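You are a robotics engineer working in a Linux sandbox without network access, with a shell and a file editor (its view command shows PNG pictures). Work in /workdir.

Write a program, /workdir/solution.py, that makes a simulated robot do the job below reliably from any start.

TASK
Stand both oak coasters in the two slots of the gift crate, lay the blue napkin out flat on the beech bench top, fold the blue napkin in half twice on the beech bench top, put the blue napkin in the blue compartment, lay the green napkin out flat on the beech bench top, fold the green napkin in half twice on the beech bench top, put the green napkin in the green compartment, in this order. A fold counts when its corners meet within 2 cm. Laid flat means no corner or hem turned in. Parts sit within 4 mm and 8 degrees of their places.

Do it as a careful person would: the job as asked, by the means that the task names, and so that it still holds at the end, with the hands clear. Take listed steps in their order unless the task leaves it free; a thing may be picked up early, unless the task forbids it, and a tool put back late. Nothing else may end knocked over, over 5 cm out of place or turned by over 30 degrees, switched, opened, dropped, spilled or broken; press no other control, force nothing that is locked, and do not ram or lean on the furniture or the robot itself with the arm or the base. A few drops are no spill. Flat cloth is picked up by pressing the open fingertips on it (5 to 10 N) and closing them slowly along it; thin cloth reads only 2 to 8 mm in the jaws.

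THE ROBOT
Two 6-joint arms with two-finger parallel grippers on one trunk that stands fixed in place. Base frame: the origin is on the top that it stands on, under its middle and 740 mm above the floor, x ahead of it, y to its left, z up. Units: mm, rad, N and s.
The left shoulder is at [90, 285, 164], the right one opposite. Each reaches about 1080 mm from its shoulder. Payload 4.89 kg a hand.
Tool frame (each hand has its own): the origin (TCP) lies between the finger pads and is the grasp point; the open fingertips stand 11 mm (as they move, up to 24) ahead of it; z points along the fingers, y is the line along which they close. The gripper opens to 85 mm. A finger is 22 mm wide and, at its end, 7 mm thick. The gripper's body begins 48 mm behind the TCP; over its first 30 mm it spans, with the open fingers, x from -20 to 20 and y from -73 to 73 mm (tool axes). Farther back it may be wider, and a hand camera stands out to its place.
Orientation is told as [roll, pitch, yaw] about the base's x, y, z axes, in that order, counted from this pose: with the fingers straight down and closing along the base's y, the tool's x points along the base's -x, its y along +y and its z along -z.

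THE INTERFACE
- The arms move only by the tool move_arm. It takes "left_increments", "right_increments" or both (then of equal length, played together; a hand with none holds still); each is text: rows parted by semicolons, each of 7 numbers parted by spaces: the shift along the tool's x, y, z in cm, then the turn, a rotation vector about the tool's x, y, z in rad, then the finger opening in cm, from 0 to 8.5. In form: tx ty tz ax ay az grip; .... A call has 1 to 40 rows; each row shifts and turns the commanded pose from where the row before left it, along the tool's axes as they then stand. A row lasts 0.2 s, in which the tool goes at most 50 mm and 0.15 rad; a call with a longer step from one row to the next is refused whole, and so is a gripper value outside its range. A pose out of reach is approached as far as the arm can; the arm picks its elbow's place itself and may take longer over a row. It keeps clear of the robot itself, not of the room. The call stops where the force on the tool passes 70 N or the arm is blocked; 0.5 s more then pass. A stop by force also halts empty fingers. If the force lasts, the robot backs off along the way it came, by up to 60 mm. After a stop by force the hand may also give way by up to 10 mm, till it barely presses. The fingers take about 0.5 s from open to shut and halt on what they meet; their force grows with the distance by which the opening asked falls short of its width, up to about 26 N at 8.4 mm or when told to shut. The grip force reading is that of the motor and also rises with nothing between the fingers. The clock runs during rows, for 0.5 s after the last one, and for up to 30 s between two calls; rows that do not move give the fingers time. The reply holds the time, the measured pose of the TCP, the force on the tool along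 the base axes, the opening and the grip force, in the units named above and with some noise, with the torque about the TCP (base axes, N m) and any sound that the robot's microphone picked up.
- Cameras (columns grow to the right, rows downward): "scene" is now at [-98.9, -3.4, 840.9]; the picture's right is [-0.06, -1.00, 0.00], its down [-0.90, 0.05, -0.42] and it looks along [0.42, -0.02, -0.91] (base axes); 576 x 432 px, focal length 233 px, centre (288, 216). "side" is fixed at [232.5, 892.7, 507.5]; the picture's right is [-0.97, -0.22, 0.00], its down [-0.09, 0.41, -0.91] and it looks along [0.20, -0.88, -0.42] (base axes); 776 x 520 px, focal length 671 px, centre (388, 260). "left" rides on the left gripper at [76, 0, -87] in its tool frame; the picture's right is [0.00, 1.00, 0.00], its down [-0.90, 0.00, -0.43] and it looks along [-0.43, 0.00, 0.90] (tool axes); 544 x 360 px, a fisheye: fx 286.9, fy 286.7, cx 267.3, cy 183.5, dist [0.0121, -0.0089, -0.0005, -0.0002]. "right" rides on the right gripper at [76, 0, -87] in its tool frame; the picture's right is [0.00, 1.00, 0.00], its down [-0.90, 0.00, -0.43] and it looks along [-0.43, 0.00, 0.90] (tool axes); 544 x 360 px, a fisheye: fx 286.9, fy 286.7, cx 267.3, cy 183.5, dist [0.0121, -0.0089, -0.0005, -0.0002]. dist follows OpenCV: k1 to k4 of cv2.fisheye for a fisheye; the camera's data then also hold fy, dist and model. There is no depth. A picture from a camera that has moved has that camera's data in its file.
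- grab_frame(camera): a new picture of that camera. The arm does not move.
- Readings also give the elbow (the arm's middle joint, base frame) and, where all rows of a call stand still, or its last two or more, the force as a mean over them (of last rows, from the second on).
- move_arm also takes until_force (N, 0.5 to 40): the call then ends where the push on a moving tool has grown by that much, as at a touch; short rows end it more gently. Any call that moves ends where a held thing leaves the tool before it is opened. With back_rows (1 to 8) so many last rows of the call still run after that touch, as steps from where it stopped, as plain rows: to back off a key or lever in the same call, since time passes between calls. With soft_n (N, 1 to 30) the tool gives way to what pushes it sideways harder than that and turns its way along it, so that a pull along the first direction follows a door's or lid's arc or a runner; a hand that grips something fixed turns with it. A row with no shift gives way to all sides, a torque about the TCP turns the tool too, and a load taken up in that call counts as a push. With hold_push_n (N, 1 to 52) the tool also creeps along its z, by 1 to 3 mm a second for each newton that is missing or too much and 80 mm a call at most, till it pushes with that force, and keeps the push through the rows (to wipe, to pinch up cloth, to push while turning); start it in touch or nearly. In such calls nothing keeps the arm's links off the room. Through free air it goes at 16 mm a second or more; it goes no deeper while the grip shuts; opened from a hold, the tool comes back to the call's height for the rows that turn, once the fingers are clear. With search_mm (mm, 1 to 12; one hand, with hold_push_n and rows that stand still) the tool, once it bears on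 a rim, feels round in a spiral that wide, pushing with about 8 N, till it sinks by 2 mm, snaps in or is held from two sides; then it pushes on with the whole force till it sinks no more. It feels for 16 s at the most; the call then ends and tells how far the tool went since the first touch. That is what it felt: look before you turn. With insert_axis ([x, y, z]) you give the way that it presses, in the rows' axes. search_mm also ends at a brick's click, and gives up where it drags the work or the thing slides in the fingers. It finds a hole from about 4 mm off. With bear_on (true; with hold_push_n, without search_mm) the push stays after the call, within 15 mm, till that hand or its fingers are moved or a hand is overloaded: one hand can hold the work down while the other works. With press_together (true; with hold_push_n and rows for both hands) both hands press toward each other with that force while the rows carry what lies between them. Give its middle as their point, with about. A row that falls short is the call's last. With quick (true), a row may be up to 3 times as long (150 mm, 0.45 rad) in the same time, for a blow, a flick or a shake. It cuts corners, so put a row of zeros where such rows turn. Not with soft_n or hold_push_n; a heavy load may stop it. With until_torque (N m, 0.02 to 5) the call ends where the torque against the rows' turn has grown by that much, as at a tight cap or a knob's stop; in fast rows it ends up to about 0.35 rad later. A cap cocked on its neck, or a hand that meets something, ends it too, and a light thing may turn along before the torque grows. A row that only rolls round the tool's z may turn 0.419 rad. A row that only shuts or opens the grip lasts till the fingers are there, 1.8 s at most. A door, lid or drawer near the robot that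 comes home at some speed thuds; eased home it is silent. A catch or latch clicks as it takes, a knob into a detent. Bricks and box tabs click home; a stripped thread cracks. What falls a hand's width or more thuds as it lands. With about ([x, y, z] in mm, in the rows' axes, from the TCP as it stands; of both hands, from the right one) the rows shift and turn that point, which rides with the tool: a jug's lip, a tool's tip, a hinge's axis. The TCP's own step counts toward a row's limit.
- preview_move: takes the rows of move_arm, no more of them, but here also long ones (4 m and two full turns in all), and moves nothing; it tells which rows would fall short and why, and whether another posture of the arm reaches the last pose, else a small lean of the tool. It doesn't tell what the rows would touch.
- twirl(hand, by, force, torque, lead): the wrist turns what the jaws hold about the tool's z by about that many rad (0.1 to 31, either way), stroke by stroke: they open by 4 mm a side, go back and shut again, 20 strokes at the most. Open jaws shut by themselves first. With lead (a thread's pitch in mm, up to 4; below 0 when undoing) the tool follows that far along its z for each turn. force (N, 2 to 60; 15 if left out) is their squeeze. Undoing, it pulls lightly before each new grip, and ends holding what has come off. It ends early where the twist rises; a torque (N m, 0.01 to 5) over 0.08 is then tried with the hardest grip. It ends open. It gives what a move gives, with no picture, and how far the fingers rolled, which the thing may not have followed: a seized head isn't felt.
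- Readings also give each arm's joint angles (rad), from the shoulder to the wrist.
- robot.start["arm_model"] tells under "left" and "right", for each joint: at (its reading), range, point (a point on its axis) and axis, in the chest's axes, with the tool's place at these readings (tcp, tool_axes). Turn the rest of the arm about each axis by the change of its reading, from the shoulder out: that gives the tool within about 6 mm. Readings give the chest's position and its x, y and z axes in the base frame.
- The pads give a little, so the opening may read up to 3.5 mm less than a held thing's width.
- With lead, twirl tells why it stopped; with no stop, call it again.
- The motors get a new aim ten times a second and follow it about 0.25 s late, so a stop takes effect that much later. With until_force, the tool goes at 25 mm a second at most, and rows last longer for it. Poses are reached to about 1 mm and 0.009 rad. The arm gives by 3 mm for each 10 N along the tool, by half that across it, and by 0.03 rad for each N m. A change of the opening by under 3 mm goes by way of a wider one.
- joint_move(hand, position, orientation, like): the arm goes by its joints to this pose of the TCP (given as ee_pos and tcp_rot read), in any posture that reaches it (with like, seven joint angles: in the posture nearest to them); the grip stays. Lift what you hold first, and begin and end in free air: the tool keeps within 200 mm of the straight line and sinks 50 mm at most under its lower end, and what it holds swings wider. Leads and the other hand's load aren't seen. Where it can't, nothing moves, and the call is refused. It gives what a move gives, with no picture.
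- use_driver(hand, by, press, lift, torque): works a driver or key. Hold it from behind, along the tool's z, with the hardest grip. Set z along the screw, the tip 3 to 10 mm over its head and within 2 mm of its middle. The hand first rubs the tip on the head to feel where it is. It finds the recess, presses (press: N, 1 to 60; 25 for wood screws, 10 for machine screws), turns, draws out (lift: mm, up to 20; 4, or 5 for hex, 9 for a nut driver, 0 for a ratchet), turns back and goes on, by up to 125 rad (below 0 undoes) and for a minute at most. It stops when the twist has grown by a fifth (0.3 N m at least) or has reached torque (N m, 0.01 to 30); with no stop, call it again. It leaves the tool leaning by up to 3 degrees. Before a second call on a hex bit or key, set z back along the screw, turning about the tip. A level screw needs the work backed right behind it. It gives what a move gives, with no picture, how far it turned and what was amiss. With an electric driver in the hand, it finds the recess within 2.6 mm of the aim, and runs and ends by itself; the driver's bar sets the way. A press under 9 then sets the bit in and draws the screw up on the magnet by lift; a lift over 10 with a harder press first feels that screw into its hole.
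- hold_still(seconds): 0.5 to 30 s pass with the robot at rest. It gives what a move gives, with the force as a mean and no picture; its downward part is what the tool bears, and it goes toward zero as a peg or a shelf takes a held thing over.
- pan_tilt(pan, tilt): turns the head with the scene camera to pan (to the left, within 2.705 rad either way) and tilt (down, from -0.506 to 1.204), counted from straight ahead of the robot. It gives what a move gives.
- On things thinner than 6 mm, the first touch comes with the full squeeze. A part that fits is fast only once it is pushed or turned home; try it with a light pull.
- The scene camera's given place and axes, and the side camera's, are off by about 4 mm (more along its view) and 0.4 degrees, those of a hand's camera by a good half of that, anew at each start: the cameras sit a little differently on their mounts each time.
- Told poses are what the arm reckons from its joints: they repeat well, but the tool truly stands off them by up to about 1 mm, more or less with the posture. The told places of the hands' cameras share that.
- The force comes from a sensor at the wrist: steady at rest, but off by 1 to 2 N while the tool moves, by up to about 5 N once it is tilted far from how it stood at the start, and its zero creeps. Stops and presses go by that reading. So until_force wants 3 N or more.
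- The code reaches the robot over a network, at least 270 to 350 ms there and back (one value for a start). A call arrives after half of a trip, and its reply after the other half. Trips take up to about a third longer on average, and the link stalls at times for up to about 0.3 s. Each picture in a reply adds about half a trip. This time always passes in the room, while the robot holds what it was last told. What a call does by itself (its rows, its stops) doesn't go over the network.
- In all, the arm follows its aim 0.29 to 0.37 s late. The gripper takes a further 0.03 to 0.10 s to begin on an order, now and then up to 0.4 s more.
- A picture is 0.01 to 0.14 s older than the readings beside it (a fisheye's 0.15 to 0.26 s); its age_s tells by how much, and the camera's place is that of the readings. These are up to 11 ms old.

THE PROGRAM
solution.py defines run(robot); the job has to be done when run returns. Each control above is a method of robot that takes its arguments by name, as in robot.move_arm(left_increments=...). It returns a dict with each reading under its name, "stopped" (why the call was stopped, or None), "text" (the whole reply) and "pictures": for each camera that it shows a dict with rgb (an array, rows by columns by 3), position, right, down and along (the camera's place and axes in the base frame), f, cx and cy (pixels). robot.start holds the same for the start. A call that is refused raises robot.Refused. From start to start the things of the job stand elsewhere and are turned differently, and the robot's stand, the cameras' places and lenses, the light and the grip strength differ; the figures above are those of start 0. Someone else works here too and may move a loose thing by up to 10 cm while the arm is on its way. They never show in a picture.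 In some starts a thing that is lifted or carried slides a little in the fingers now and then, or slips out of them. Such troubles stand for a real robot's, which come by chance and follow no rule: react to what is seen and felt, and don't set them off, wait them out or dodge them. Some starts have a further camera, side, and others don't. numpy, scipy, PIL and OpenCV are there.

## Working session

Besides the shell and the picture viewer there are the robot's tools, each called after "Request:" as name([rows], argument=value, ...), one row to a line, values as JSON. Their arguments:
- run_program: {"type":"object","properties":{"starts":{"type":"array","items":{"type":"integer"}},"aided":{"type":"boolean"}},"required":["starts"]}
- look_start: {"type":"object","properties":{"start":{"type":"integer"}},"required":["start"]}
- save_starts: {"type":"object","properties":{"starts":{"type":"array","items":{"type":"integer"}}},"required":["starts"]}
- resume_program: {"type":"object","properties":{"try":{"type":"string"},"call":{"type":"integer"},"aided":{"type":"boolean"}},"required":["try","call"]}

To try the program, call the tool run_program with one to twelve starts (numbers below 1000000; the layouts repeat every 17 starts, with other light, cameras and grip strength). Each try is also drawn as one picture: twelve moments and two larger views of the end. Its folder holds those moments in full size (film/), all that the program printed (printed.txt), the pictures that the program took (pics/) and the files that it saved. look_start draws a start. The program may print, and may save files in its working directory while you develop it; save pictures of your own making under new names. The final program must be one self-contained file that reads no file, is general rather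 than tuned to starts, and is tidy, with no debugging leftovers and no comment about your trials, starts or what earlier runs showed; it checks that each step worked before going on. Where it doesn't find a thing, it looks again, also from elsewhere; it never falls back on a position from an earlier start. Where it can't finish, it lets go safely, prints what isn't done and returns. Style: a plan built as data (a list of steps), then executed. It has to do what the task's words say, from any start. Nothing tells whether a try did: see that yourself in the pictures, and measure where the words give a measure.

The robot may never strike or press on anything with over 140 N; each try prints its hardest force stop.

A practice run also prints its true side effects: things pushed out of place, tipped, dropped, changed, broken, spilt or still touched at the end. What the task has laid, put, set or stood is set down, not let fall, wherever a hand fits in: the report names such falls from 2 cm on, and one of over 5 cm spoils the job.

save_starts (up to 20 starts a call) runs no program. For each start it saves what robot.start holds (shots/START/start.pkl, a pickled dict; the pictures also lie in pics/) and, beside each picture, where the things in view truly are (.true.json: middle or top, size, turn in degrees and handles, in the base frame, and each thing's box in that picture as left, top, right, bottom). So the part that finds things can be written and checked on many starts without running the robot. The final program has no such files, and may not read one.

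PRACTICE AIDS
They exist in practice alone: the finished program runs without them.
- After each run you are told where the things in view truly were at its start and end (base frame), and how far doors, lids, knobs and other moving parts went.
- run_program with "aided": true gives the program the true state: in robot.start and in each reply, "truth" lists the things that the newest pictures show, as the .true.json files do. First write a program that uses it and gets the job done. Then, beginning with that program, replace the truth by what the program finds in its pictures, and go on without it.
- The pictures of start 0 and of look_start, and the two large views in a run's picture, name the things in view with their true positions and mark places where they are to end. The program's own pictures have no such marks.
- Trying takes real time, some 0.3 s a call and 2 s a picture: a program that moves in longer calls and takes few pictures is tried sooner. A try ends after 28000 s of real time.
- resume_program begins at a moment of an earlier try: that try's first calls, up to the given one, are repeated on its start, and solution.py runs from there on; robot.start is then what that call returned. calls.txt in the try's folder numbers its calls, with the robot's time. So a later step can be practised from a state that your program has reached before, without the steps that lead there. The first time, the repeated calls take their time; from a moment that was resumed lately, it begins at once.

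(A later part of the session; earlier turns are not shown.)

```bash
cd /workdir && cat exp/common.py exp/e18.py exp/e27.py exp/e38.py; cat tools/build.py tools/brief.py tools/looks.py tools/crop.py
```

```text
def shot(arms, tag, cams=("left", "right")):
    for cam in cams:
        q = arms.robot.grab_frame(camera=cam); NS[0] += 1
        base = "snaps/%03d_%s_%s" % (NS[0], tag, cam); p = q["pictures"][cam]
        os.makedirs("snaps", exist_ok=True); Image.fromarray(p["rgb"]).save(base + ".png")
        d = {k: (v.tolist() if hasattr(v, "tolist") else v) for k, v in p.items() if k != "rgb"}
        d["truth"] = q.get("truth"); d["t"] = arms.reply["t"]; d["call"] = CALLS[0]; d["colour"] = COLOUR[0]
        json.dump(d, open(base + ".json", "w"))


def run_no(): return int(os.getcwd().split("/")[-1].split("_")[0])
def true_open(arms):
    t = truth(arms, COLOUR[0]); return t[0][1] if t else 0
def setup(robot, resumed=False):
    arms = Arms(robot); bench = Bench(arms); moves = ClothMoves(bench); coasters = Coasters(bench)
    nap = Napkin(moves, "blue")
    if resumed:
        LAST[0] = robot.start
        c = things(robot.start, "plywood gift crate")[0]
        bench.crate = Place(c["centre"][:2], 0.0); nap.handled = True
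    def act(text, f, look=True):
        log("ACT", text, "napkin t", arms.reply["t"], "call", CALLS[0])
        try: f()
        except (Trouble, robot.Refused) as e:
            log("TROUBLE", e); let_go(arms, coasters, moves)
        nap.outline = None
        if look: nap.seen()
    return arms, bench, moves, nap, act
def true_corners(arms):
    return np.array(things(LAST[0], COLOUR[0])[0]["own_corners"], float)
def shot(arms, tag, cams=("left", "right")):
    for cam in cams:
        q = arms.robot.grab_frame(camera=cam); NS[0] += 1
        base = "snaps/%03d_%s_%s" % (NS[0], tag, cam); p = q["pictures"][cam]
        os.makedirs("snaps", exist_ok=True); Image.fromarray(p["rgb"]).save(base + ".png")
        d = {k: (v.tolist() if hasattr(v, "tolist") else v) for k, v in p.items() if k != "rgb"}
        d["truth"] = q.get("truth"); d["t"] = arms.reply["t"]; d["call"] = CALLS[0]; d["colour"] = COLOUR[0]
        json.dump(d, open(base + ".json", "w"))

def hem_grips(a, b):
    along = unit(b - a)
    inward, yaw = left_of(along), nearest_angle(bearing(along), 0, np.pi)
    ends = sorted([a + 20 * along + VAR["depth"] * inward, b - 20 * along + VAR["depth"] * inward], key=lambda end: end @ heading(yaw))
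    return {hand: Grip(end, inward, yaw) for hand, end in zip(HANDS if yaw < 0 else HANDS[::-1], ends)}

def lay_by_hem(self, grips, turn_over):
    arms = self.arms
    shot(arms, "a-pinched")
    near, far = grips.values()
    middle, half = (near.point + far.point) / 2, length(far.point - near.point) / 2 - 4
    way = np.array([0.0, np.sign(cross(near.inward, heading(near.yaw))) * (-1 if turn_over else 1)])
    goal = np.array([WORK_SPOT[0] - 5, -190 * way[1]])
    def swung(part, z):
        frame = Place(middle + (goal - middle) * part ** np.array([0.6, 2.0]), near.yaw * (1 - part))
        return {hand: Pose([*frame.at([x, 0]), z], turned(frame.yaw), 0) for hand, x in zip(grips, (-half, half))}
    arms.route(swung(0, 250), step=35)
    arms.move(*[swung(part, 265) for part in ramp(max(abs(near.yaw) / 0.13, length(goal - middle) / 25, 7))])
    self.draw_taut(30)
    shot(arms, "b-hanging")
    taut = self.grips_now(HANDS, -way)
    def at(gone, height):
        return {hand: fingers_at(grip, way * gone, height, 0) for hand, grip in taut.items()}
    hang, flap = SIDE - VAR["depth"] - 20, VAR["depth"] - 20
    end = 330 - VAR["depth"]
    arms.move(at(0, hang + 25), at(30, hang + 5), at(110, hang - 25), at(end - 18, 28 + flap), at(end, 18 + flap), at(end - VAR["back"], 4), step=16)
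    say(arms, "down", COLOUR[0])
    shot(arms, "c-down")
    grips = self.grips_now(HANDS, -way)
    arms.holding.clear()
    opening, slide, press = VAR["un"]
    steps = [0] * 5 + list(np.linspace(0, opening, 12)) + [opening] * 2
    arms.play({hand: pressing_rows([fingers_at(grip, -grip.inward * (slide * gap / 2), 4, gap) for gap in steps]) for hand, grip in grips.items()}, hold_push_n=press)
    say(arms, "opened", COLOUR[0])
    shot(arms, "d-opened")
    arms.move({hand: arms.aim[hand].but(by=[0, 0, 25]) for hand in grips}, step=8)
    shot(arms, "e-lifted")
    arms.route({hand: arms.aim[hand].but(z=130) for hand in grips}, step=30)
    return way
ClothMoves.lay_by_hem = lay_by_hem

def stretch(nap):
    arms = nap.arms
    a, b, c, d = facing(nap.take_in_hand().quad(), heading(np.pi / 2))   # a far left, b near left, c near right, d far right
    for part in (0.16, 0.84):
        p, q = b + (a - b) * part, c + (d - c) * part
        out = unit(p - q)
        slack = SIDE - length(p - q)
        def at(gone, z):
            return {"left": fingers_at(Grip(p - 4 * out, -out, bearing(-out)), out * gone, z, 50), "right": fingers_at(Grip(q + 4 * out, out, bearing(out)), -out * gone, z, 50)}
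        arms.route(at(0, 110), at(0, 25))
        arms.move(at(0, 4), step=7)
        legs = [at(g, 4) for g in [0] * 5 + list(np.linspace(0, max(slack, 0) / 2 + VAR["over"], 8)) + [max(slack, 0) / 2 + VAR["over"]] * 2]
        arms.play({hand: pressing_rows([leg[hand] for leg in legs]) for hand in HANDS}, hold_push_n=5)
        say(arms, "stretched %.0f" % slack, COLOUR[0])
        arms.move({hand: arms.aim[hand].but(by=[0, 0, 12]) for hand in HANDS}, step=4)
        arms.route({hand: arms.aim[hand].but(z=125) for hand in HANDS})

def true_open(arms):
    t = truth(arms, COLOUR[0]); return t[0][1] if t else 0

def run(robot):
    st = start_no(); robot = Counting(robot)
    VAR.update(limit=1100, press2=[9.0, 5.0][st % 2], end=35.0, pin=[8.0, 14.0][st % 2], tips=[(0, 16, np.pi / 2), (0.7, 22, 0.0)], over=[3, 6][st // 4 % 2])
    VAR.update([dict(depth=32, back=10, un=(44, 1.0, 4)), dict(depth=45, back=20, un=(64, 1.0, 6)), dict(depth=32, back=0, un=(56, 0.0, 9)), dict(depth=45, back=8, un=(70, 0.5, 9))][st % 4])
    log(VAR)
    arms = Arms(robot); bench = Bench(arms); moves = ClothMoves(bench); coasters = Coasters(bench)
    nap = Napkin(moves, "blue")
    def act(text, f):
        log("ACT", text, "napkin t", arms.reply["t"], "call", CALLS[0])
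        try: f()
        except (Trouble, robot.Refused) as e:
            log("TROUBLE", e); let_go(arms, coasters, moves)
        nap.outline = None; nap.seen()
    try:
        bench.check_camera(); bench.note_backgrounds(); nap.seen()
        for k in range(4):
            act("lay", nap.open_up)
            if true_open(arms) > 0.82 and nap.hem_lays: break
        else: return
        act("stretch", lambda: stretch(nap))
        if true_open(arms) < 0.9: return
        act("fold", nap.fold_once)
        if arms.reply["t"] > 300: return
        def f2():
            grips = nap.second_fold(nap.take_in_hand().quad())
            nap.pinch(grips, opening=[45.0, 45.0, 60.0][st % 3], press=VAR["press2"], level=4.0)
            shot(arms, "f-pinched2")
            moves.halve(grips, np.array([300.0, 0.0]), level=4.0, lean=0.4)
        act("fold again", f2)
        if true_open(arms) > 0.32: return
        log("ACT put napkin t", arms.reply["t"], "call", CALLS[0]); nap.stow(); nap.is_stowed()
    except Exception: log("CRASH", traceback.format_exc()[-900:]); print("crash")
def fold2(nap, opening=50, depth=14, tilt=0.55, over=90, lean=0.4, rows=10):
    arms, moves, hand = nap.arms, nap.moves, "left"
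    a, b, c, d = facing(nap.take_in_hand().quad(), heading(0))   # a far right, b far left, c near left, d near right
    left, right = (b + c) / 2, (a + d) / 2
    along = unit(left - right); way = -left_of(along)
    grip = Grip(right + (depth + 11 * np.cos(tilt)) * along, way, bearing(-along))
    low = 11 * np.sin(tilt)
    def at(z, gap=opening): return fingers_at(grip, 0, z + low, gap, -along * tilt)
    c0 = true_corners(arms)
    order = sorted(range(4), key=lambda i: (c0[i, 0] > 220, c0[i, 2]))
    def tell(tag): log(tag, true_corners(arms)[order].round().astype(int).tolist(), arms.opening(hand), arms.measured(hand).fingertips().round(1), arms.reply[hand + "_wrist_force"])
    tell("before")
    arms.route({"right": Pose([420, -500, 330], turned(0), OPEN)}, *[{hand: at(z)} for z in (125, 16)])
    arms.move({hand: at(-3)}, step=3, until_force=4)
    z = arms.aim[hand].fingertips()[2] - low - 0.3
    tell("touch")
    arms.play({hand: pressing_rows([at(z, g) for g in list(np.linspace(opening, 0, rows)) + [0, 0]])})
    tell("pinched"); shot(arms, "g-pinched", ["left", "side"] if "side" in robot_cams else ["left"])
    arms.holding = {hand: CLOTH_HOLD}
    def up(part): return fingers_at(grip, along * over * (1 - np.cos(part * np.pi / 2)), low + 175 * np.sin(part * np.pi / 2), 0, -along * (tilt - 0.75 * part))
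    arms.move(*[{hand: up(p)} for p in np.linspace(0.1, 0.5, 5)], step=14)
    tell("half"); shot(arms, "h-half", ["left", "side"] if "side" in robot_cams else ["left"])
    arms.move(*[{hand: up(p)} for p in np.linspace(0.6, 1, 5)], step=14)
    tell("lifted"); shot(arms, "h-lifted", ["left", "side"] if "side" in robot_cams else ["left"])
    end = Grip(np.array([310.0, 20.0]), way, grip.yaw, along * (0.75 - tilt))
    def at2(gone, height, share=1.0, gap=0.0): return {hand: fingers_at(end, way * gone, height, gap, way * lean * share)}
    arms.route(at2(-180, 185, 0), step=15)
    arms.move(at2(-170, 160, 0), at2(-125, 135, 0.33), at2(-30, 30), at2(0, 12), step=12)
    tell("down"); shot(arms, "i-down", ["left"])
    arms.holding.clear()
    arms.move(at2(1, 14, gap=12), at2(3, 16, gap=24), at2(3 + 40 * lean, 44, gap=28), step=8)
    arms.route(at2(3 + 55 * lean, 130, 0, 40))
    tell("end"); c = true_corners(arms); log("GAP %.0f" % max(length(p - q) for p in c for q in c))

def run(robot):
    global robot_cams
    robot_cams = []
    robot = Counting(robot); arms, bench, moves, nap, act = setup(robot, True)
    v = [dict(opening=36, depth=7), dict(opening=50, depth=5), dict(opening=36, depth=14, over=50)][(run_no() - 32) // 2 % 3]
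    log(v)
    try: act("fold again", lambda: fold2(nap, **v))
    except Exception: log("CRASH", traceback.format_exc()[-900:]); print("crash")
def fold2(nap, opening=40, depth=10, tilt=0.55, over=70, lean=0.0, rows=10, press=4, even=0.7, guide=0):
    arms, moves, hand = nap.arms, nap.moves, "right"
    a, b, c, d = facing(nap.take_in_hand().quad(), heading(0))   # a far right, b far left, c near left, d near right
    left = (b + c) / 2
    right = (a + d) / 2
    right = right + even * (meeting(left, left_of(unit(b - c)), a, unit(d - a)) - right)
    along = unit(left - right); way = -left_of(along)
    grips = {"right": Grip(right + (depth + 11 * np.cos(tilt)) * along, way, bearing(along)), "left": Grip(left - 22 * along, way, bearing(-along))}
    low = {"right": 11 * np.sin(tilt), "left": 0.0}; leans = {"right": -along * tilt, "left": 0 * along}
    def at(h, z, gap=opening): return fingers_at(grips[h], 0, z + low[h], gap, leans[h])
    c0 = true_corners(arms)
    order = sorted(range(4), key=lambda i: (c0[i, 0] > 220, c0[i, 2]))
    def tell(tag): log(tag, true_corners(arms)[order].round().astype(int).tolist(), [arms.opening(h) for h in HANDS], arms.measured(hand).fingertips().round(1))
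    tell("before")
    arms.route(*[{h: at(h, z) for h in HANDS} for z in (125, 18)])
    arms.move({h: at(h, 3.5) for h in HANDS}, step=4)
    gaps = [opening] * 7 + list(np.linspace(opening, 0, rows)) + [0, 0]
    arms.play({h: pressing_rows([at(h, 3.5, g) for g in gaps]) for h in HANDS}, hold_push_n=press)
    tell("pinched"); shot(arms, "g-pinched", ["left"])
    arms.holding = {hand: CLOTH_HOLD}
    arms.move({"left": at("left", 8, 8)}, {"left": at("left", 14, 18)}, {"left": at("left", 45, 22)}, step=10)
    arms.route({"left": at("left", 130, 22).but(by=[0, 60, 0])}, {"left": Pose([330, 190, 230], turned(-1.7, -0.5), OPEN)})
    grip = grips[hand]
    def up(part): return fingers_at(grip, along * over * (1 - np.cos(part * np.pi / 2)), low[hand] + 185 * np.sin(part * np.pi / 2), 0, -along * (tilt - 0.75 * part))
    arms.move(*[{hand: up(p)} for p in np.linspace(0.1, 0.5, 5)], step=14)
    shot(arms, "h-half", ["left"])
    arms.move(*[{hand: up(p)} for p in np.linspace(0.6, 1, 5)], step=14)
    tell("lifted"); shot(arms, "h-lifted", ["left"])
    end = Grip(np.array([320.0, 10.0]), way, grip.yaw, along * (0.75 - tilt))
    def at2(gone, height, share=1.0, gap=0.0): return {hand: fingers_at(end, way * gone, height, gap, way * lean * share)}
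    arms.route(at2(-200, 185, 0), step=15)
    arms.move(at2(-150, 158, 0), at2(-105, 130, 0.33), at2(-25, 35), at2(0, 14), step=12)
    tell("down"); shot(arms, "i-down", ["left"])
    arms.holding.clear()
    arms.move(at2(1, 16, gap=12), at2(2, 20, gap=22), at2(2 + 40 * lean, 50, gap=26), step=8)
    arms.route(at2(3 + 55 * lean, 130, 0, 40))
    tell("end"); c = true_corners(arms); log("GAP %.0f" % max(length(p - q) for p in c for q in c)); shot(arms, "j-end", ["left"])

def run(robot):
    robot = Counting(robot); arms, bench, moves, nap, act = setup(robot, True)
    v = dict()
    log(v)
    try: act("fold again", lambda: fold2(nap, **v))
    except Exception: log("CRASH", traceback.format_exc()[-900:]); print("crash")
import sys,re
# build.py [final] [devrun file]: concatenates src into solution.py
final='final' in sys.argv
extra=[a for a in sys.argv[1:] if a.endswith('.py')]
def source(p): return open('/workdir/exp/common.py').read()+open(extra[0]).read() if p=='devrun' and extra else open('/workdir/src/%s.py'%p).read()
parts=['geo']+([] if final else ['dev'])+['motion','sight','bench','coasters','napkin','plan']
out=[]
for p in parts+([] if final else ['devrun']):
    lines=[]
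    for l in source(p).rstrip('\n').split('\n'):
        if l.endswith('#src') or l.endswith('#dev' if final else '#final'): continue
        lines.append(re.sub(r'\s+#final$','',l))
    out.append('\n'.join(lines))
open('/workdir/solution.py','w').write('\n\n\n'.join(out)+'\n')
compile(open('/workdir/solution.py').read(),'solution.py','exec')
print('built',sum(o.count('\n')+3 for o in out),'lines')
import sys,glob,re
# brief.py 'runglob' : one line for each action
for d in sorted(glob.glob('/workdir/runs/'+sys.argv[1])):
    print('==',d.split('/')[-1])
    line=''
    for l in open(d+'/log.txt'):
        l=l.strip()
        if l.startswith('ACT'):
            if 'napkin' not in l: continue
            if line: print(line)
            kind='STRETCH' if 'stretch' in l else 'F2' if 'again' in l else 'F1' if 'fold' in l else 'PUT' if 'put' in l else 'lay'
            line='%s %s c%s'%(kind,l.split(' t ')[1].split('.')[0],l.split()[-1])
        elif l.startswith('tip '): line+=' SHAKE'
        elif l.startswith('take:'): line+=' len'+l.split()[2]
        elif l.startswith(('pinched','taken')): line+=' p'+'/'.join(re.findall(r' o([\d.]+)',l))
        elif l.startswith('seen'):
            m=re.match(r'seen area ([\d.]+) quad .* sides \[(.*?)\] dents \[(.*?)\].*TRUE (.*)',l)
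            tr=eval(m.group(4))
            t=''
            if tr and len(tr[0][0])==4:
                import numpy as np
                c=np.array(tr[0][0]); t=' T %.2f top%d z%s'%(tr[0][1],tr[0][2],''.join('%d,'%z for z in c[:,2]))
                if line.startswith('F1'): t+=' gaps %d %d'%tuple(sorted([np.linalg.norm(c[i]-c[j]) for i in range(4) for j in range(i)])[:2])
                if line.startswith(('F2','PUT')): t+=' gap %d'%max([np.linalg.norm(c[i]-c[j]) for i in range(4) for j in range(i)])
            line+=' -> a%s s%s d%d%s'%(m.group(1),'/'.join(m.group(2).replace('.','').split()),max(float(x) for x in m.group(3).split()),t)
        elif l.startswith('contents'): line+=' '+l[:230]
        elif l.startswith('TROUBLE'): line+=' TROUBLE:'+l[-36:]
        elif l.startswith(('ASTRAY','STOP','CRASH','LETGO','END')): line+=' '+l[:70]
        elif l.startswith('BACK'): line+=' BACK'
        elif l.startswith('DONE') and 'napkin' in l: line+=' OK'
    print(line)
import sys,glob,json,os,numpy as np,cv2
from PIL import Image, ImageDraw
sys.path.insert(0,'/workdir/src')
from geo import *
# looks.py 'runglob' tag first count [mm per px] : top views of the work spot, a row (or column) for each start
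runs=sorted(glob.glob('/workdir/runs/'+sys.argv[1])); tag=sys.argv[2]; first,count=int(sys.argv[3]),int(sys.argv[4]); res=float(sys.argv[5]) if len(sys.argv)>5 else 1.6
cols=int(sys.argv[6]) if len(sys.argv)>6 else count
tiles=[]
for d in runs:
    fs=sorted(glob.glob(d+'/snaps/*%s*.png'%tag))[first:first+count]
    for k in range(count):
        n=int(320/res)
        if k>=len(fs): tiles.append(Image.new('RGB',(n,n))); continue
        f=fs[k]; j=json.load(open(f[:-3]+'json')); j['rgb']=np.array(Image.open(f).convert('RGB')); v=View(j)
        t=[t for t in j.get('truth') or [] if t['name']==j['colour']]
        c=np.array(t[0]['own_corners'],float) if t else None
        if t: mid=np.array(t[0]['centre'][:2]) if 'centre' in t[0] else c[:,:2].mean(0)
        else: mid=np.array([230,0])
        m=(np.arange(n)-n/2)*res
        P=grid(mid[0]-m,mid[1]-m)
        im=v.sample(v.rgb,P,3.0).astype(np.float32)
        im=np.clip(255*(im/255)**0.7,0,255).astype(np.uint8)
        i=Image.fromarray(im); dr=ImageDraw.Draw(i)
        if t:
            for q in c:
                u,w=n/2+(mid[1]-q[1])/res,n/2+(mid[0]-q[0])/res
                dr.ellipse([u-2,w-2,u+2,w+2],fill=(255,0,0) if q[2]<4 else (255,255,0))
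        dr.text((2,2),'%s #%s %s'%(d.split('/')[-1].replace('_start','/'),os.path.basename(f)[:3],'%.2f top%d'%(t[0]['lies_open'],t[0]['top_z']) if t else ''),fill=(0,0,0))
        tiles.append(i)
w=tiles[0].width
W=Image.new('RGB',(w*cols,w*((len(tiles)+cols-1)//cols)))
for k,i in enumerate(tiles): W.paste(i,((k%cols)*w,(k//cols)*w))
W.save('/workdir/view/a.png'); print(W.size)
import sys,glob,os
from PIL import Image, ImageDraw
# crop.py cols scale x0,y0,x1,y1 run_start:pattern ...
cols,sc=int(sys.argv[1]),float(sys.argv[2]); box=[int(a) for a in sys.argv[3].split(',')]
ims=[]
for a in sys.argv[4:]:
    r,p=a.split(':'); n,s=r.split('_')
    for f in sorted(glob.glob('/workdir/runs/%s_start%s/snaps/*%s*.png'%(n,s,p))):
        i=Image.open(f).convert('RGB').crop(box); i=i.resize((int(i.width*sc),int(i.height*sc)),Image.LANCZOS)
        ImageDraw.Draw(i).text((3,3),f.split('/')[3].split('start')[1]+' '+os.path.basename(f)[:-4],fill=(255,0,255)); ims.append(i)
w,h=ims[0].size
W=Image.new('RGB',(w*cols,h*((len(ims)+cols-1)//cols)))
for k,i in enumerate(ims): W.paste(i,((k%cols)*w,(k//cols)*h))
W.save('/workdir/view/a.png')
```

```bash
cd /workdir && for d in runs/03[0-9]_*; do echo == $d; grep -E "^(before|pinched|lifted|down|end|GAP|seen)" $d/log.txt | cut -c1-230 | tail -n 7; done 2>/dev/null | head -90; which gcc g++ cc clang
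```

```text
== runs/030_start10
seen area 0.49 quad [[99, -58], [347, -61], [354, 61], [98, 64]] sides [248. 123. 256. 122.] dents [1. 5. 5. 4.] t 243.8  TRUE [([[358,56,3],[99,60,2],[105,60,1],[361,56,2]],0.51,9.0)]
before [[105, 60, 1], [99, 60, 2], [361, 56, 2], [358, 56, 3]] 85.2 [287.1 -24.9 264.1] [-0.5, -0.1, -0.1]
pinched [[107, 46, 1], [103, 45, 2], [357, 36, 2], [354, 35, 3]] 8.8 [223.  -35.4   6.7] [0.0, -1.5, 1.0]
lifted [[213, 59, 34], [205, 54, 34], [226, 55, 19], [225, 54, 24]] 8.8 [224.8  53.8 179.3] [0.4, 0.4, -0.1]
down [[163, 28, 6], [161, 27, 8], [152, 20, 1], [159, 23, 3]] 8.8 [308.8  20.1  11.1] [-1.1, -0.7, 0.0]
end [[163, 28, 6], [162, 28, 8], [152, 20, 1], [159, 23, 4]] 40.0 [334.1  19.9 129.3] [0.4, -0.1, -0.6]
seen area 0.25 quad [[141, 22], [238, -63], [327, 7], [251, 108]] sides [129. 113. 126. 140.] dents [10.  4.  4. 10.] t 299.4  TRUE [([[159,23,4],[162,28,8],[163,28,6],[152,20,1]],0.27,27.0)]
== runs/031_start8
seen area 0.50 quad [[82, -48], [330, -79], [350, 43], [94, 74]] sides [250. 123. 258. 123.] dents [1. 4. 4. 3.] t 207.1  TRUE [([[97,75,1],[92,76,3],[342,46,1],[348,44,1]],0.5,8.0)]
before [[97, 75, 1], [92, 76, 3], [342, 46, 1], [348, 44, 1]] 84.8 [286.  -24.9 264.1] [0.6, -1.0, 0.3]
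pinched [[95, 60, 1], [91, 58, 3], [333, 29, 2], [345, 28, 1]] 8.0 [208.5 -39.2   7. ] [1.7, -1.1, 2.3]
lifted [[209, 36, 20], [196, 52, 25], [217, 49, 39], [215, 26, 21]] 8.0 [219.4  49.7 180. ] [-1.2, 0.6, -0.1]
down [[152, 38, 1], [156, 46, 5], [177, 50, 1], [157, 23, 1]] 8.0 [309.2  21.2  11.4] [-1.0, 0.0, 0.7]
end [[151, 39, 1], [155, 46, 5], [177, 50, 1], [157, 23, 1]] 40.5 [333.6  17.5 130.3] [-0.6, 0.6, -0.3]
seen area 0.27 quad [[153, 39], [226, -62], [333, 8], [274, 120]] sides [124. 128. 127. 145.] dents [4. 7. 8. 8.] t 248.1  TRUE [([[151,39,1],[155,46,5],[177,50,1],[157,23,1]],0.28,28.0)]
== runs/032_start8
before [[97, 75, 1], [92, 76, 3], [342, 46, 1], [348, 44, 1]] 84.8 [286.4 -24.6 264.1] [0.0, -0.3, 0.9]
pinched [[95, 62, 1], [91, 60, 3], [341, 35, 1], [347, 32, 1]] 2.8 [208.  -46.7   6.9] [1.9, 1.0, 3.4]
lifted [[213, 38, 18], [208, 47, 19], [230, 45, 20], [213, 42, 17]] 2.8 [219.9  42.4 180.4] [-1.1, 0.1, -0.3]
down [[152, 39, 2], [156, 47, 7], [166, 46, 1], [152, 42, 1]] 2.8 [310.3  20.5  11.9] [-1.1, -0.2, 1.1]
end [[152, 39, 2], [155, 47, 7], [166, 45, 1], [152, 42, 1]] 40.0 [335.   17.2 129.9] [-1.2, 0.3, -0.1]
GAP 15
seen area 0.26 quad [[154, 41], [225, -62], [330, 8], [263, 116]] sides [125. 126. 128. 132.] dents [4. 4. 6. 6.] t 264.5  TRUE [([[152,39,2],[155,47,7],[166,45,1],[152,42,1]],0.27,19.0)]
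== runs/033_start10
before [[105, 60, 1], [99, 60, 2], [361, 56, 2], [358, 56, 3]] 85.2 [286.5 -24.7 264. ] [-0.1, 0.6, -0.6]
pinched [[104, 45, 1], [106, 40, 2], [361, 39, 2], [355, 36, 4]] 1.9 [223.7 -42.6   6.9] [0.6, -0.6, 4.0]
lifted [[207, 11, 25], [198, 65, 36], [263, 36, 19], [263, 43, 25]] 1.9 [224.3  47.5 179.9] [-0.1, 0.1, -0.6]
down [[160, -10, 3], [176, 58, 1], [205, 10, 2], [187, 22, 2]] 1.9 [309.4  20.1  11.7] [-0.6, -0.2, 0.6]
end [[157, -11, 3], [171, 58, 1], [204, 10, 3], [187, 22, 1]] 40.4 [333.6  19.4 130.3] [-0.3, 0.0, -0.2]
GAP 70
seen area 0.23 quad [[130, 11], [235, -57], [313, 12], [240, 104]] sides [125. 105. 118. 144.] dents [32.  4.  4. 32.] t 291.9  TRUE [([[187,22,1],[171,58,1],[157,-11,3],[204,10,3]],0.24,39.0)]
== runs/034_start8
seen area 0.50 quad [[82, -48], [330, -79], [350, 43], [94, 74]] sides [250. 123. 258. 123.] dents [1. 4. 4. 3.] t 206.6  TRUE [([[97,75,1],[92,76,3],[342,46,1],[348,44,1]],0.5,8.0)]
before [[97, 75, 1], [92, 76, 3], [342, 46, 1], [348, 44, 1]] 84.8 [286.  -24.9 264.1] [0.1, -0.1, 0.8]
pinched [[97, 75, 1], [92, 76, 3], [342, 46, 1], [348, 44, 1]] 0.0 [208.  -47.8   7.9] [1.8, -0.2, 0.8]
seen area 0.50 quad [[82, -48], [331, -79], [350, 42], [94, 74]] sides [250. 123. 258. 123.] dents [1. 4. 4. 3.] t 236.4  TRUE [([[97,75,1],[92,76,3],[342,46,1],[348,44,1]],0.5,8.0)]
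== runs/035_start10
before [[105, 60, 1], [99, 60, 2], [361, 56, 2], [358, 56, 3]] 85.2 [286.5 -24.7 264. ] [-0.1, 0.6, -0.6]
pinched [[106, 44, 1], [102, 41, 2], [361, 39, 2], [357, 37, 4]] 1.9 [223.2 -44.7   7. ] [0.6, -0.4, 0.9]
lifted [[222, 48, 27], [218, 51, 29], [237, 45, 7], [237, 46, 10]] 1.9 [225.4  45.1 180.3] [-0.6, -0.6, -0.2]
down [[165, 31, 12], [167, 37, 12], [163, 18, 1], [162, 31, 8]] 1.9 [309.1  19.9  11.7] [-1.0, 0.7, 0.9]
end [[165, 30, 13], [167, 36, 12], [164, 18, 1], [162, 31, 8]] 40.0 [334.6  19.9 129.5] [-0.1, 0.5, 0.0]
GAP 21
seen area 0.27 quad [[138, 26], [224, -71], [325, 14], [249, 114]] sides [130. 133. 126. 142.] dents [15.  8.  6. 15.] t 296.5  TRUE [([[162,31,8],[167,36,12],[165,30,13],[164,18,1]],0.29,15.0)]
== runs/036_start8
before [[97, 75, 1], [92, 76, 3], [342, 46, 1], [348, 44, 1]] 84.8 [286.4 -24.6 264.1] [0.0, -0.3, 0.9]
pinched [[96, 62, 1], [91, 60, 3], [341, 36, 1], [347, 33, 1]] 2.8 [209.  -39.1   6.7] [2.0, -0.2, 0.4]
lifted [[212, -5, 24], [211, 7, 25], [233, 8, 26], [215, 3, 22]] 2.8 [214.4   9.3 180.4] [-1.2, 0.5, -0.5]
down [[158, 35, 2], [161, 45, 6], [170, 47, 1], [159, 42, 2]] 2.8 [309.5  21.4  11.7] [-1.2, -0.4, 1.1]
end [[158, 35, 3], [161, 45, 6], [169, 47, 1], [158, 42, 2]] 40.0 [334.2  17.3 130. ] [-1.2, 0.3, -0.1]
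GAP 16
seen area 0.26 quad [[159, 39], [229, -64], [336, 2], [271, 111]] sides [125. 126. 127. 133.] dents [5. 4. 3. 5.] t 264.5  TRUE [([[158,35,3],[161,45,6],[169,47,1],[158,42,2]],0.27,21.0)]
== runs/037_start10
before [[105, 60, 1], [99, 60, 2], [361, 56, 2], [358, 56, 3]] 85.2 [286.5 -24.7 264. ] [-0.2, 0.3, -0.5]
pinched [[103, 48, 1], [102, 44, 2], [360, 46, 2], [352, 41, 4]] 2.9 [223.1 -35.2   6.8] [-0.1, 0.2, 3.3]
lifted [[229, -11, 28], [222, 3, 33], [244, 4, 10], [244, 4, 14]] 1.6 [224.3  14.4 180.1] [0.1, 0.7, -0.2]
down [[160, -5, 16], [164, 15, 13], [172, 2, 1], [162, 16, 5]] 1.6 [308.9  20.   10.9] [-0.3, 0.0, 0.3]
end [[160, -5, 16], [164, 15, 14], [172, 2, 1], [162, 16, 6]] 40.0 [334.1  20.4 129.3] [0.2, 0.2, -0.8]
GAP 23
seen area 0.27 quad [[137, 9], [230, -82], [324, 7], [238, 103]] sides [130. 130. 128. 138.] dents [18. 14.  8. 18.] t 295.8  TRUE [([[162,16,6],[164,15,14],[160,-5,16],[172,2,1]],0.27,27.0)]
== runs/038_start10
seen area 0.49 quad [[99, -58], [347, -61], [354, 62], [98, 63]] sides [248. 123. 256. 122.] dents [1. 5. 5. 4.] t 243.3  TRUE [([[358,56,3],[99,60,2],[105,60,1],[361,56,2]],0.51,9.0)]
before [[105, 60, 1], [99, 60, 2], [361, 56, 2], [358, 56, 3]] [85.2, 85.2] [ 330.2 -290.1  288.6]
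pinched [[120, 60, 1], [118, 56, 2], [350, 58, 2], [341, 58, 3]] [2.9, 4.3] [225.5 -39.3   7.1]
seen area 0.46 quad [[103, 57], [108, -63], [338, -61], [352, 58]] sides [120. 230. 120. 249.] dents [6. 8. 8. 8.] t 274.4  TRUE [([[349,51,3],[105,50,2],[109,54,1],[359,50,2]],0.47,18.0)]
== runs/039_start10
before [[105, 60, 1], [99, 60, 2], [361, 56, 2], [358, 56, 3]] [85.2, 85.2] [ 330.2 -290.1  288.6]
pinched [[115, 52, 1], [111, 51, 2], [350, 62, 2], [341, 63, 3]] [1.9, 1.6] [225.2 -40.4   6.4]
lifted [[200, -1, 40], [197, 6, 42], [241, -5, 23], [225, 0, 24]] [85.2, 1.6] [225.7  29.8 189.7]
down [[179, -20, 4], [179, -3, 1], [183, -60, 7], [185, -38, 12]] [85.2, 1.6] [319.6   9.6  12.7]
end [[178, -20, 4], [178, -3, 1], [183, -61, 6], [185, -38, 12]] [85.2, 39.6] [322.5   9.9 128.5]
GAP 58
seen area 0.21 quad [[163, -31], [257, -81], [332, -2], [234, 71]] sides [107. 109. 122. 124.] dents [19.  2.  9. 19.] t 289.9  TRUE [([[185,-38,12],[178,-3,1],[178,-20,4],[183,-61,6]],0.22,29.0)]which: no gcc in (/usr/local/sbin:/usr/local/bin:/usr/sbin:/usr/bin:/sbin:/bin)
which: no g++ in (/usr/local/sbin:/usr/local/bin:/usr/sbin:/usr/bin:/sbin:/bin)
which: no cc in (/usr/local/sbin:/usr/local/bin:/usr/sbin:/usr/bin:/sbin:/bin)
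which: no clang in (/usr/local/sbin:/usr/local/bin:/usr/sbin:/usr/bin:/sbin:/bin)
```

```bash
cd /workdir && python3 tools/brief.py '018_*' | cut -c1-150; cat tools/dry2.py
```

```text
== 018_start0
 -> a0.23 s188/100/134/93 d22 T 0.23 top60 z1,2,9,1,
lay 36 c16 SHAKE p2.0 len300 p1.6/2.0 -> a0.63 s259/210/246/116 d15 T 0.63 top26 z1,1,2,9,
lay 105 c44 p2.0/2.0 -> a0.89 s226/227/255/247 d20 T 0.89 top12 z1,1,1,1,
STRETCH 156 c66 -> a0.93 s224/251/253/247 d25 T 0.94 top12 z1,1,1,1,
F1 187 c78 p2.0/2.0 -> a0.49 s252/125/242/122 d3 T 0.50 top25 z4,2,3,2, gaps 5 30
F2 215 c87 p9.6/9.2 -> a0.31 s160/132/129/147 d28 T 0.31 top44 z6,1,1,1, gap 114
PUT 246 c98 p2.8 contents area 23263 box [168. 168. 168. 168.] at [1. 7.] t 277.3  TRUE [([[441,-93,9],[410,-96,7],[367,-180,48],[444,-148,7]],0.24,49
== 018_start1
 -> a0.22 s189/98/125/90 d19 T 0.23 top60 z1,2,9,1,
lay 37 c16 SHAKE p2.0 len297 p1.6/2.0 -> a0.62 s261/205/248/112 d13 T 0.61 top24 z1,1,4,7,
lay 110 c44 p2.0/1.6 ASTRAY left [ 132.5 -190.   265. ] [ 132.1 -172.2  263.7] t: 142.1 -> a0.88 s232/250/264/207 d20 T 0.87 top17 z1,1,2,1,
STRETCH 168 c66 -> a0.96 s232/255/255/249 d20 T 0.94 top12 z1,8,2,1,
F1 199 c78 p2.0/2.0 -> a0.47 s256/103/263/129 d8 T 0.47 top19 z1,12,1,3, gaps 18 41
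F2 229 c87 p2.8/2.0 -> a0.26 s125/127/134/128 d6 T 0.26 top27 z3,11,1,1, gap 34
PUT 260 c98 p2.8 contents area 23299 box [168. 166. 168. 166.] at [-4.  5.] t 292.5  TRUE [([[456,-77,7],[422,-82,30],[414,-76,7],[431,-84,7]],0.25,43
== 018_start10
 -> a0.22 s190/101/129/86 d21 T 0.23 top60 z1,2,9,1,
lay 36 c16 SHAKE p1.9 len294 p1.6/1.9 -> a0.72 s245/253/269/142 d33 T 0.73 top29 z1,1,1,1,
lay 106 c44 p1.6/1.6 -> a0.90 s225/240/235/254 d7 T 0.92 top14 z1,1,1,1,
STRETCH 173 c66 -> a0.96 s244/239/251/250 d5 T 0.98 top8 z1,1,1,1,
F1 203 c78 p1.6/1.6 -> a0.49 s247/123/255/121 d5 T 0.51 top9 z3,2,1,2, gaps 3 6
F2 241 c87 p7.9/2.4 -> a0.28 s139/130/128/138 d17 T 0.28 top24 z4,17,16,1, gap 68
PUT 272 c98 p6.8 contents area 24992 box [168. 165. 168. 165.] at [-2. -5.] t 304.5  TRUE [([[450,-196,7],[405,-193,14],[409,-229,7],[432,-211,7]],0.2
== 018_start11
 -> a0.23 s189/102/136/85 d21 T 0.23 top60 z1,2,9,1,
lay 36 c16 SHAKE p1.9 len300 p1.6/1.9 -> a0.61 s270/211/243/106 d15 T 0.60 top22 z1,1,3,16,
lay 104 c44 p1.9/1.6 ASTRAY left [ 135.6 -190.   265. ] [ 135.3 -171.   263.6] t: 128.6 -> a0.87 s228/246/255/214 d20 T 0.87 top13 z1,1,1,1,
STRETCH 153 c66 -> a0.93 s225/252/255/245 d18 T 0.93 top13 z1,1,1,1,
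F1 184 c78 p1.9/6.4 -> a0.49 s253/118/260/127 d9 T 0.50 top19 z1,1,1,5, gaps 18 29
F2 216 c87 p2.6/2.9 -> a0.27 s136/122/126/137 d17 T 0.27 top25 z12,2,3,2, gap 34
PUT 248 c98 p2.9 contents area 26620 box [168. 168. 168. 168.] at [-2. -2.] t 280.2  TRUE [([[448,-39,13],[412,-34,18],[413,-48,8],[419,-39,7]],0.22,4
== 018_start2
 -> a0.23 s186/99/135/91 d20 T 0.23 top60 z1,2,9,1,
lay 35 c16 SHAKE p2.0 len300 p1.7/2.0 -> a0.62 s242/200/255/116 d7 T 0.62 top31 z1,1,4,13,
lay 100 c44 p2.0/2.0 -> a0.85 s208/212/270/244 d13 T 0.86 top15 z1,1,1,1,
STRETCH 158 c66 -> a0.89 s209/234/258/250 d10 T 0.89 top13 z1,1,2,1,
== 018_start3
 -> a0.22 s190/103/129/80 d22 T 0.23 top60 z1,2,9,1,
lay 37 c16 SHAKE p1.9 len294 p1.9/1.9 -> a0.79 s258/241/253/162 d38 T 0.77 top22 z1,1,1,11,
lay 103 c44 p1.9/1.9 STOP stopped in row 4 (left hand): the held thing left the tool; the c -> a0.83 s248/194/246/237 d10 T 0.83 top18 z3,1,1,11,
STRETCH 155 c66 -> a0.91 s239/238/244/234 d4 T 0.89 top13 z4,1,1,1,
== 018_start4
 -> a0.23 s190/104/135/81 d21 T 0.23 top60 z1,2,9,1,
lay 35 c16 SHAKE p1.9 len303 p1.9/1.9 -> a0.54 s283/167/232/105 d13 T 0.54 top17 z9,1,2,1,
lay 110 c44 p7.2/1.9 -> a0.97 s239/252/245/249 d8 T 0.95 top14 z7,1,1,3,
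STRETCH 156 c66 -> a0.97 s245/242/257/244 d7 T 0.96 top8 z6,2,1,2,
F1 186 c78 p1.7/1.9 -> a0.49 s121/250/125/253 d3 T 0.50 top16 z1,3,2,1, gaps 2 7
F2 214 c87 p2.4/2.4 -> a0.28 s136/132/127/150 d14 T 0.29 top29 z1,1,1,1, gap 77
PUT 248 c98 p1.9 contents area 21628 box [168. 168. 168. 168.] at [ 8. 10.] t 279.0  TRUE [([[351,-121,36],[417,-95,10],[435,-77,7],[461,-168,7]],0.27
== 018_start5
 -> a0.22 s193/101/125/83 d22 T 0.23 top60 z1,2,9,1,
lay 36 c16 SHAKE p1.6 len276 p0.0/1.6 len297 p1.6/1.6 -> a0.66 s250/232/250/232 d105 T 0.65 top26 z1,1,1,1,
lay 127 c60 p1.6/1.6 -> a0.84 s252/205/243/217 d15 T 0.82 top18 z1,1,2,1,
lay 186 c82 p2.0/1.6 -> a0.80 s215/246/184/252 d14 T 0.78 top26 z1,1,3,1,
lay 237 c104 p1.6/8.4 -> a0.84 s236/224/230/237 d16 T 0.82 top21 z1,1,1,1,
== 018_start6
 -> a0.23 s192/103/132/85 d22 T 0.23 top60 z1,2,9,1,
lay 38 c16 SHAKE p2.1 len294 p2.1/2.1 -> a0.63 s367/228/227/121 d83 T 0.63 top24 z2,2,1,6,
lay 111 c44 p9.7/2.1 -> a0.83 s239/248/256/179 d12 T 0.84 top21 z2,1,1,21,
STRETCH 166 c66 -> a0.91 s229/236/252/241 d19 T 0.92 top25 z5,1,1,16,
F1 197 c78 p2.1/2.1 -> a0.47 s240/122/250/117 d9 T 0.48 top14 z1,14,6,1, gaps 13 16
F2 230 c87 p2.8/2.1 -> a0.23 s128/108/117/134 d12 T 0.24 top30 z3,17,1,10, gap 45
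PUT 262 c98 p4.4 contents area 19838 box [168. 153. 168. 153.] at [8. 7.] t 295.2  TRUE [([[454,-82,8],[433,-81,26],[459,-69,7],[434,-94,17]],0.22,45.
== 018_start7
 -> a0.23 s189/102/135/87 d21 T 0.23 top60 z1,2,9,1,
lay 36 c16 SHAKE p2.0 len288 p2.3/2.0 -> a0.70 s248/198/248/165 d24 T 0.69 top25 z1,1,1,25,
lay 102 c44 p2.0/2.0 ASTRAY left [ 133.1 -190.   265. ] [ 133.6 -173.9  264.3] t: 125.9 ASTRAY right [ 330. -290.  300.] [ 332.  -293.2  291. ] t: 151
STRETCH 151 c66 -> a0.96 s238/249/246/246 d5 T 0.95 top7 z2,1,1,1,
F1 182 c78 p1.6/1.6 -> a0.49 s244/124/258/123 d5 T 0.49 top13 z1,1,2,1, gaps 6 8
F2 215 c87 p2.9/2.3 -> a0.26 s127/124/130/131 d7 T 0.26 top19 z1,3,1,1, gap 23
PUT 246 c98 p6.0 contents area 26292 box [165. 168. 165. 168.] at [ 2. -2.] t 279.3  TRUE [([[420,-89,7],[423,-80,7],[435,-78,7],[430,-79,7]],0.23,46.
== 018_start8
 -> a0.23 s186/98/131/92 d21 T 0.23 top60 z1,2,9,1,
lay 35 c16 SHAKE p2.0 len291 p2.0/2.0 -> a0.54 s271/162/230/119 d11 T 0.54 top26 z8,1,2,1,
lay 100 c44 p2.0/2.0 ASTRAY left [ 134.5 -190.   265. ] [ 133.7 -167.8  264.5] t: 121.2 -> a0.97 s247/242/250/249 d7 T 0.95 top15 z1,1,1,15,
STRETCH 146 c66 -> a0.98 s246/254/248/247 d5 T 0.97 top12 z1,1,1,12,
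F1 176 c78 p2.0/2.0 -> a0.50 s251/123/259/123 d4 T 0.50 top8 z1,3,1,1, gaps 5 6
F2 204 c87 p2.8/2.4 -> a0.26 s112/126/148/131 d14 T 0.26 top26 z3,4,1,4, gap 33
PUT 234 c98 p9.2 contents area 26039 box [168. 168. 168. 168.] at [-0. -3.] t 266.0  TRUE [([[419,-194,7],[401,-206,7],[455,-192,7],[413,-203,7]],0.23
== 018_start9
 -> a0.23 s189/101/135/86 d20 T 0.23 top60 z1,2,9,1,
lay 36 c16 SHAKE p2.1 len297 p2.1/2.1 -> a0.56 s287/202/210/105 d42 T 0.58 top25 z1,1,3,14,
lay 105 c44 p2.1/2.1 ASTRAY left [ 135. -190.  265.] [ 133.8 -173.4  263.8] t: 128.3 -> a0.86 s236/246/248/208 d21 T 0.88 top22 z1,1,1,1,
STRETCH 153 c66 -> a0.94 s234/250/244/243 d6 T 0.97 top13 z1,1,1,1,
F1 182 c78 p1.7/1.7 -> a0.48 s247/121/245/121 d3 T 0.50 top23 z1,2,2,1, gaps 1 32
F2 210 c87 p5.2/2.7 -> a0.25 s134/129/121/129 d18 T 0.28 top20 z8,11,10,1, gap 37
PUT 244 c98 p8.4 contents area 26829 box [168. 168. 168. 168.] at [1. 0.] t 275.7  TRUE [([[421,-79,13],[418,-94,22],[413,-79,22],[431,-103,7]],0.24,3
import sys,os,glob,json,pickle,inspect,shutil
import numpy as np
from PIL import Image
# dry2.py start run tag=num,num,... : runs solution.run on a fake robot that replays the pictures of a run by caller
st,run=sys.argv[1],sys.argv[2]
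order={a.split('=')[0]:a.split('=')[1].split(',') for a in sys.argv[3:]}
d='/tmp/%s_start%s'%(os.environ.get('N','19'),st); shutil.rmtree(d,ignore_errors=True); os.makedirs(d); os.chdir(d)
sys.path.insert(0,'/workdir'); sys.path.insert(0,'/workdir/src_old')
import solution as S, kin
from scipy.spatial.transform import Rotation as R
def load(f):
    d=json.load(open(f[:-4]+'.json')); d['rgb']=np.array(Image.open(f).convert('RGB')); return d
def find(n):
    r,n=n.split(':') if ':' in n else (run,n)
    return glob.glob('/workdir/runs/%s/snaps/%03d_*.png'%(r,int(n)))[0]
class Fake:
    class Refused(Exception): pass
    def __init__(s):
        s.start=pickle.load(open('/workdir/shots/6/start.pkl','rb')); s.r=dict(s.start); s.held=2.0; s.n={}; s.last=None; s.said=set()
        s.p={h:np.array(s.start[h+'_ee_pos'],float) for h in S.HANDS}; s.R={h:S.turned(0) for h in S.HANDS}
        s.q={h:np.array(s.start[h+'_joint angles'])[kin.J] for h in S.HANDS}
    def move_arm(s,**kw):
        who=[f.function for f in inspect.stack()[1:7] if f.function not in('play','follow','move','route','g')][:1]
        for h in S.HANDS:
            if h+'_increments' not in kw: continue
            rows=np.array([r.split() for r in kw[h+'_increments'].split(';')],float); assert len(rows)<=40
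            rng=np.array([kin.M[h]['range'][j] for j in kin.J]); bad=None; k=3 if kw.get('quick') else 1
            for r in rows:
                if np.linalg.norm(r[:3])>5*k or np.linalg.norm(r[3:6])>0.15*k: print('TOO LONG',who,r)
                s.p[h]=s.p[h]+s.R[h]@r[:3]*10; s.R[h]=s.R[h]@R.from_rotvec(r[3:6]).as_matrix()
                s.q[h],e=kin.ik(h,s.p[h],s.R[h],s.q[h]); m=np.minimum(s.q[h]-rng[:,0],rng[:,1]-s.q[h])
                if e>0.01 or m.min()<0: bad=(s.p[h].round().tolist(),round(e,3),int(m.argmin()),round(m.min(),2))
            if bad: print('REACH',who,h,bad)
            s.r[h+'_ee_pos']=s.p[h].tolist(); s.r[h+'_tcp_rot']=R.from_matrix(s.R[h]@S.FINGERS_DOWN).as_euler('xyz').tolist()
            s.r[h+'_opening']=max(rows[-1,6]*10,s.held)
        s.r['t']+=len(rows)*0.2+0.9; s.r['stopped']=None; s.r['text']=''
        return dict(s.r)
    def hold_still(s,seconds): s.r['t']+=seconds; return dict(s.r)
    def grab_frame(s,camera):
        names=[f.function.replace('_','') for f in inspect.stack()[1:6]]
        tag=[n for n in names if n not in('g','snap','look')][0]
        fs=[find(n) for n in order[tag]] if tag in order else sorted(glob.glob('/workdir/runs/%s/snaps/*_%s_*.png'%(run,tag)))
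        if fs:
            k=s.n.get(tag,0); s.n[tag]=k+1; s.last=load(fs[min(k,len(fs)-1)]); s.r['truth']=s.last.get('truth')
        return dict(s.r,pictures={camera:s.last})
F=Fake()
if 'first' in order: F.start=dict(F.start,truth=load(find(order['first'][0]))['truth'])
S.run(F)
os.system("grep -E -A12 '^CRASH' log.txt; grep -E '^(ACT|TROUBLE|END|DONE|BACK)' log.txt | cut -c1-150")
```

```bash
cd /workdir && ls runs | tail -n 3
python3 tools/crop.py 3 1.0 0,0,544,360 039_10:j-end 039_10:i-down 032_8:i-down 036_8:i-down 032_8:h-lifted 036_8:h-half; ls runs/032_start8/snaps runs/032_start8/film
```

```text
037_start10
038_start10
039_start10
runs/032_start8/film:
00_205s.png
01_205s.png
02_216s.png
03_216s.png
04_216s.png
05_240s.png
06_240s.png
07_255s.png
08_255s.png
09_255s.png
10_265s.png
11_265s.png

runs/032_start8/snaps:
001_lookat_left.json
001_lookat_left.png
002_g-pinched_left.json
002_g-pinched_left.png
003_h-half_left.json
003_h-half_left.png
004_h-lifted_left.json
004_h-lifted_left.png
005_i-down_left.json
005_i-down_left.png
006_lookat_left.json
006_lookat_left.png
```

```bash
cd /workdir && python3 tools/crop.py 3 1.0 0,0,544,360 039_10:j-end 039_10:h-lifted 039_10:h-half 032_8:006_lookat 036_8:006_lookat 035_10:006_lookat
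```

```text
(no output)
```

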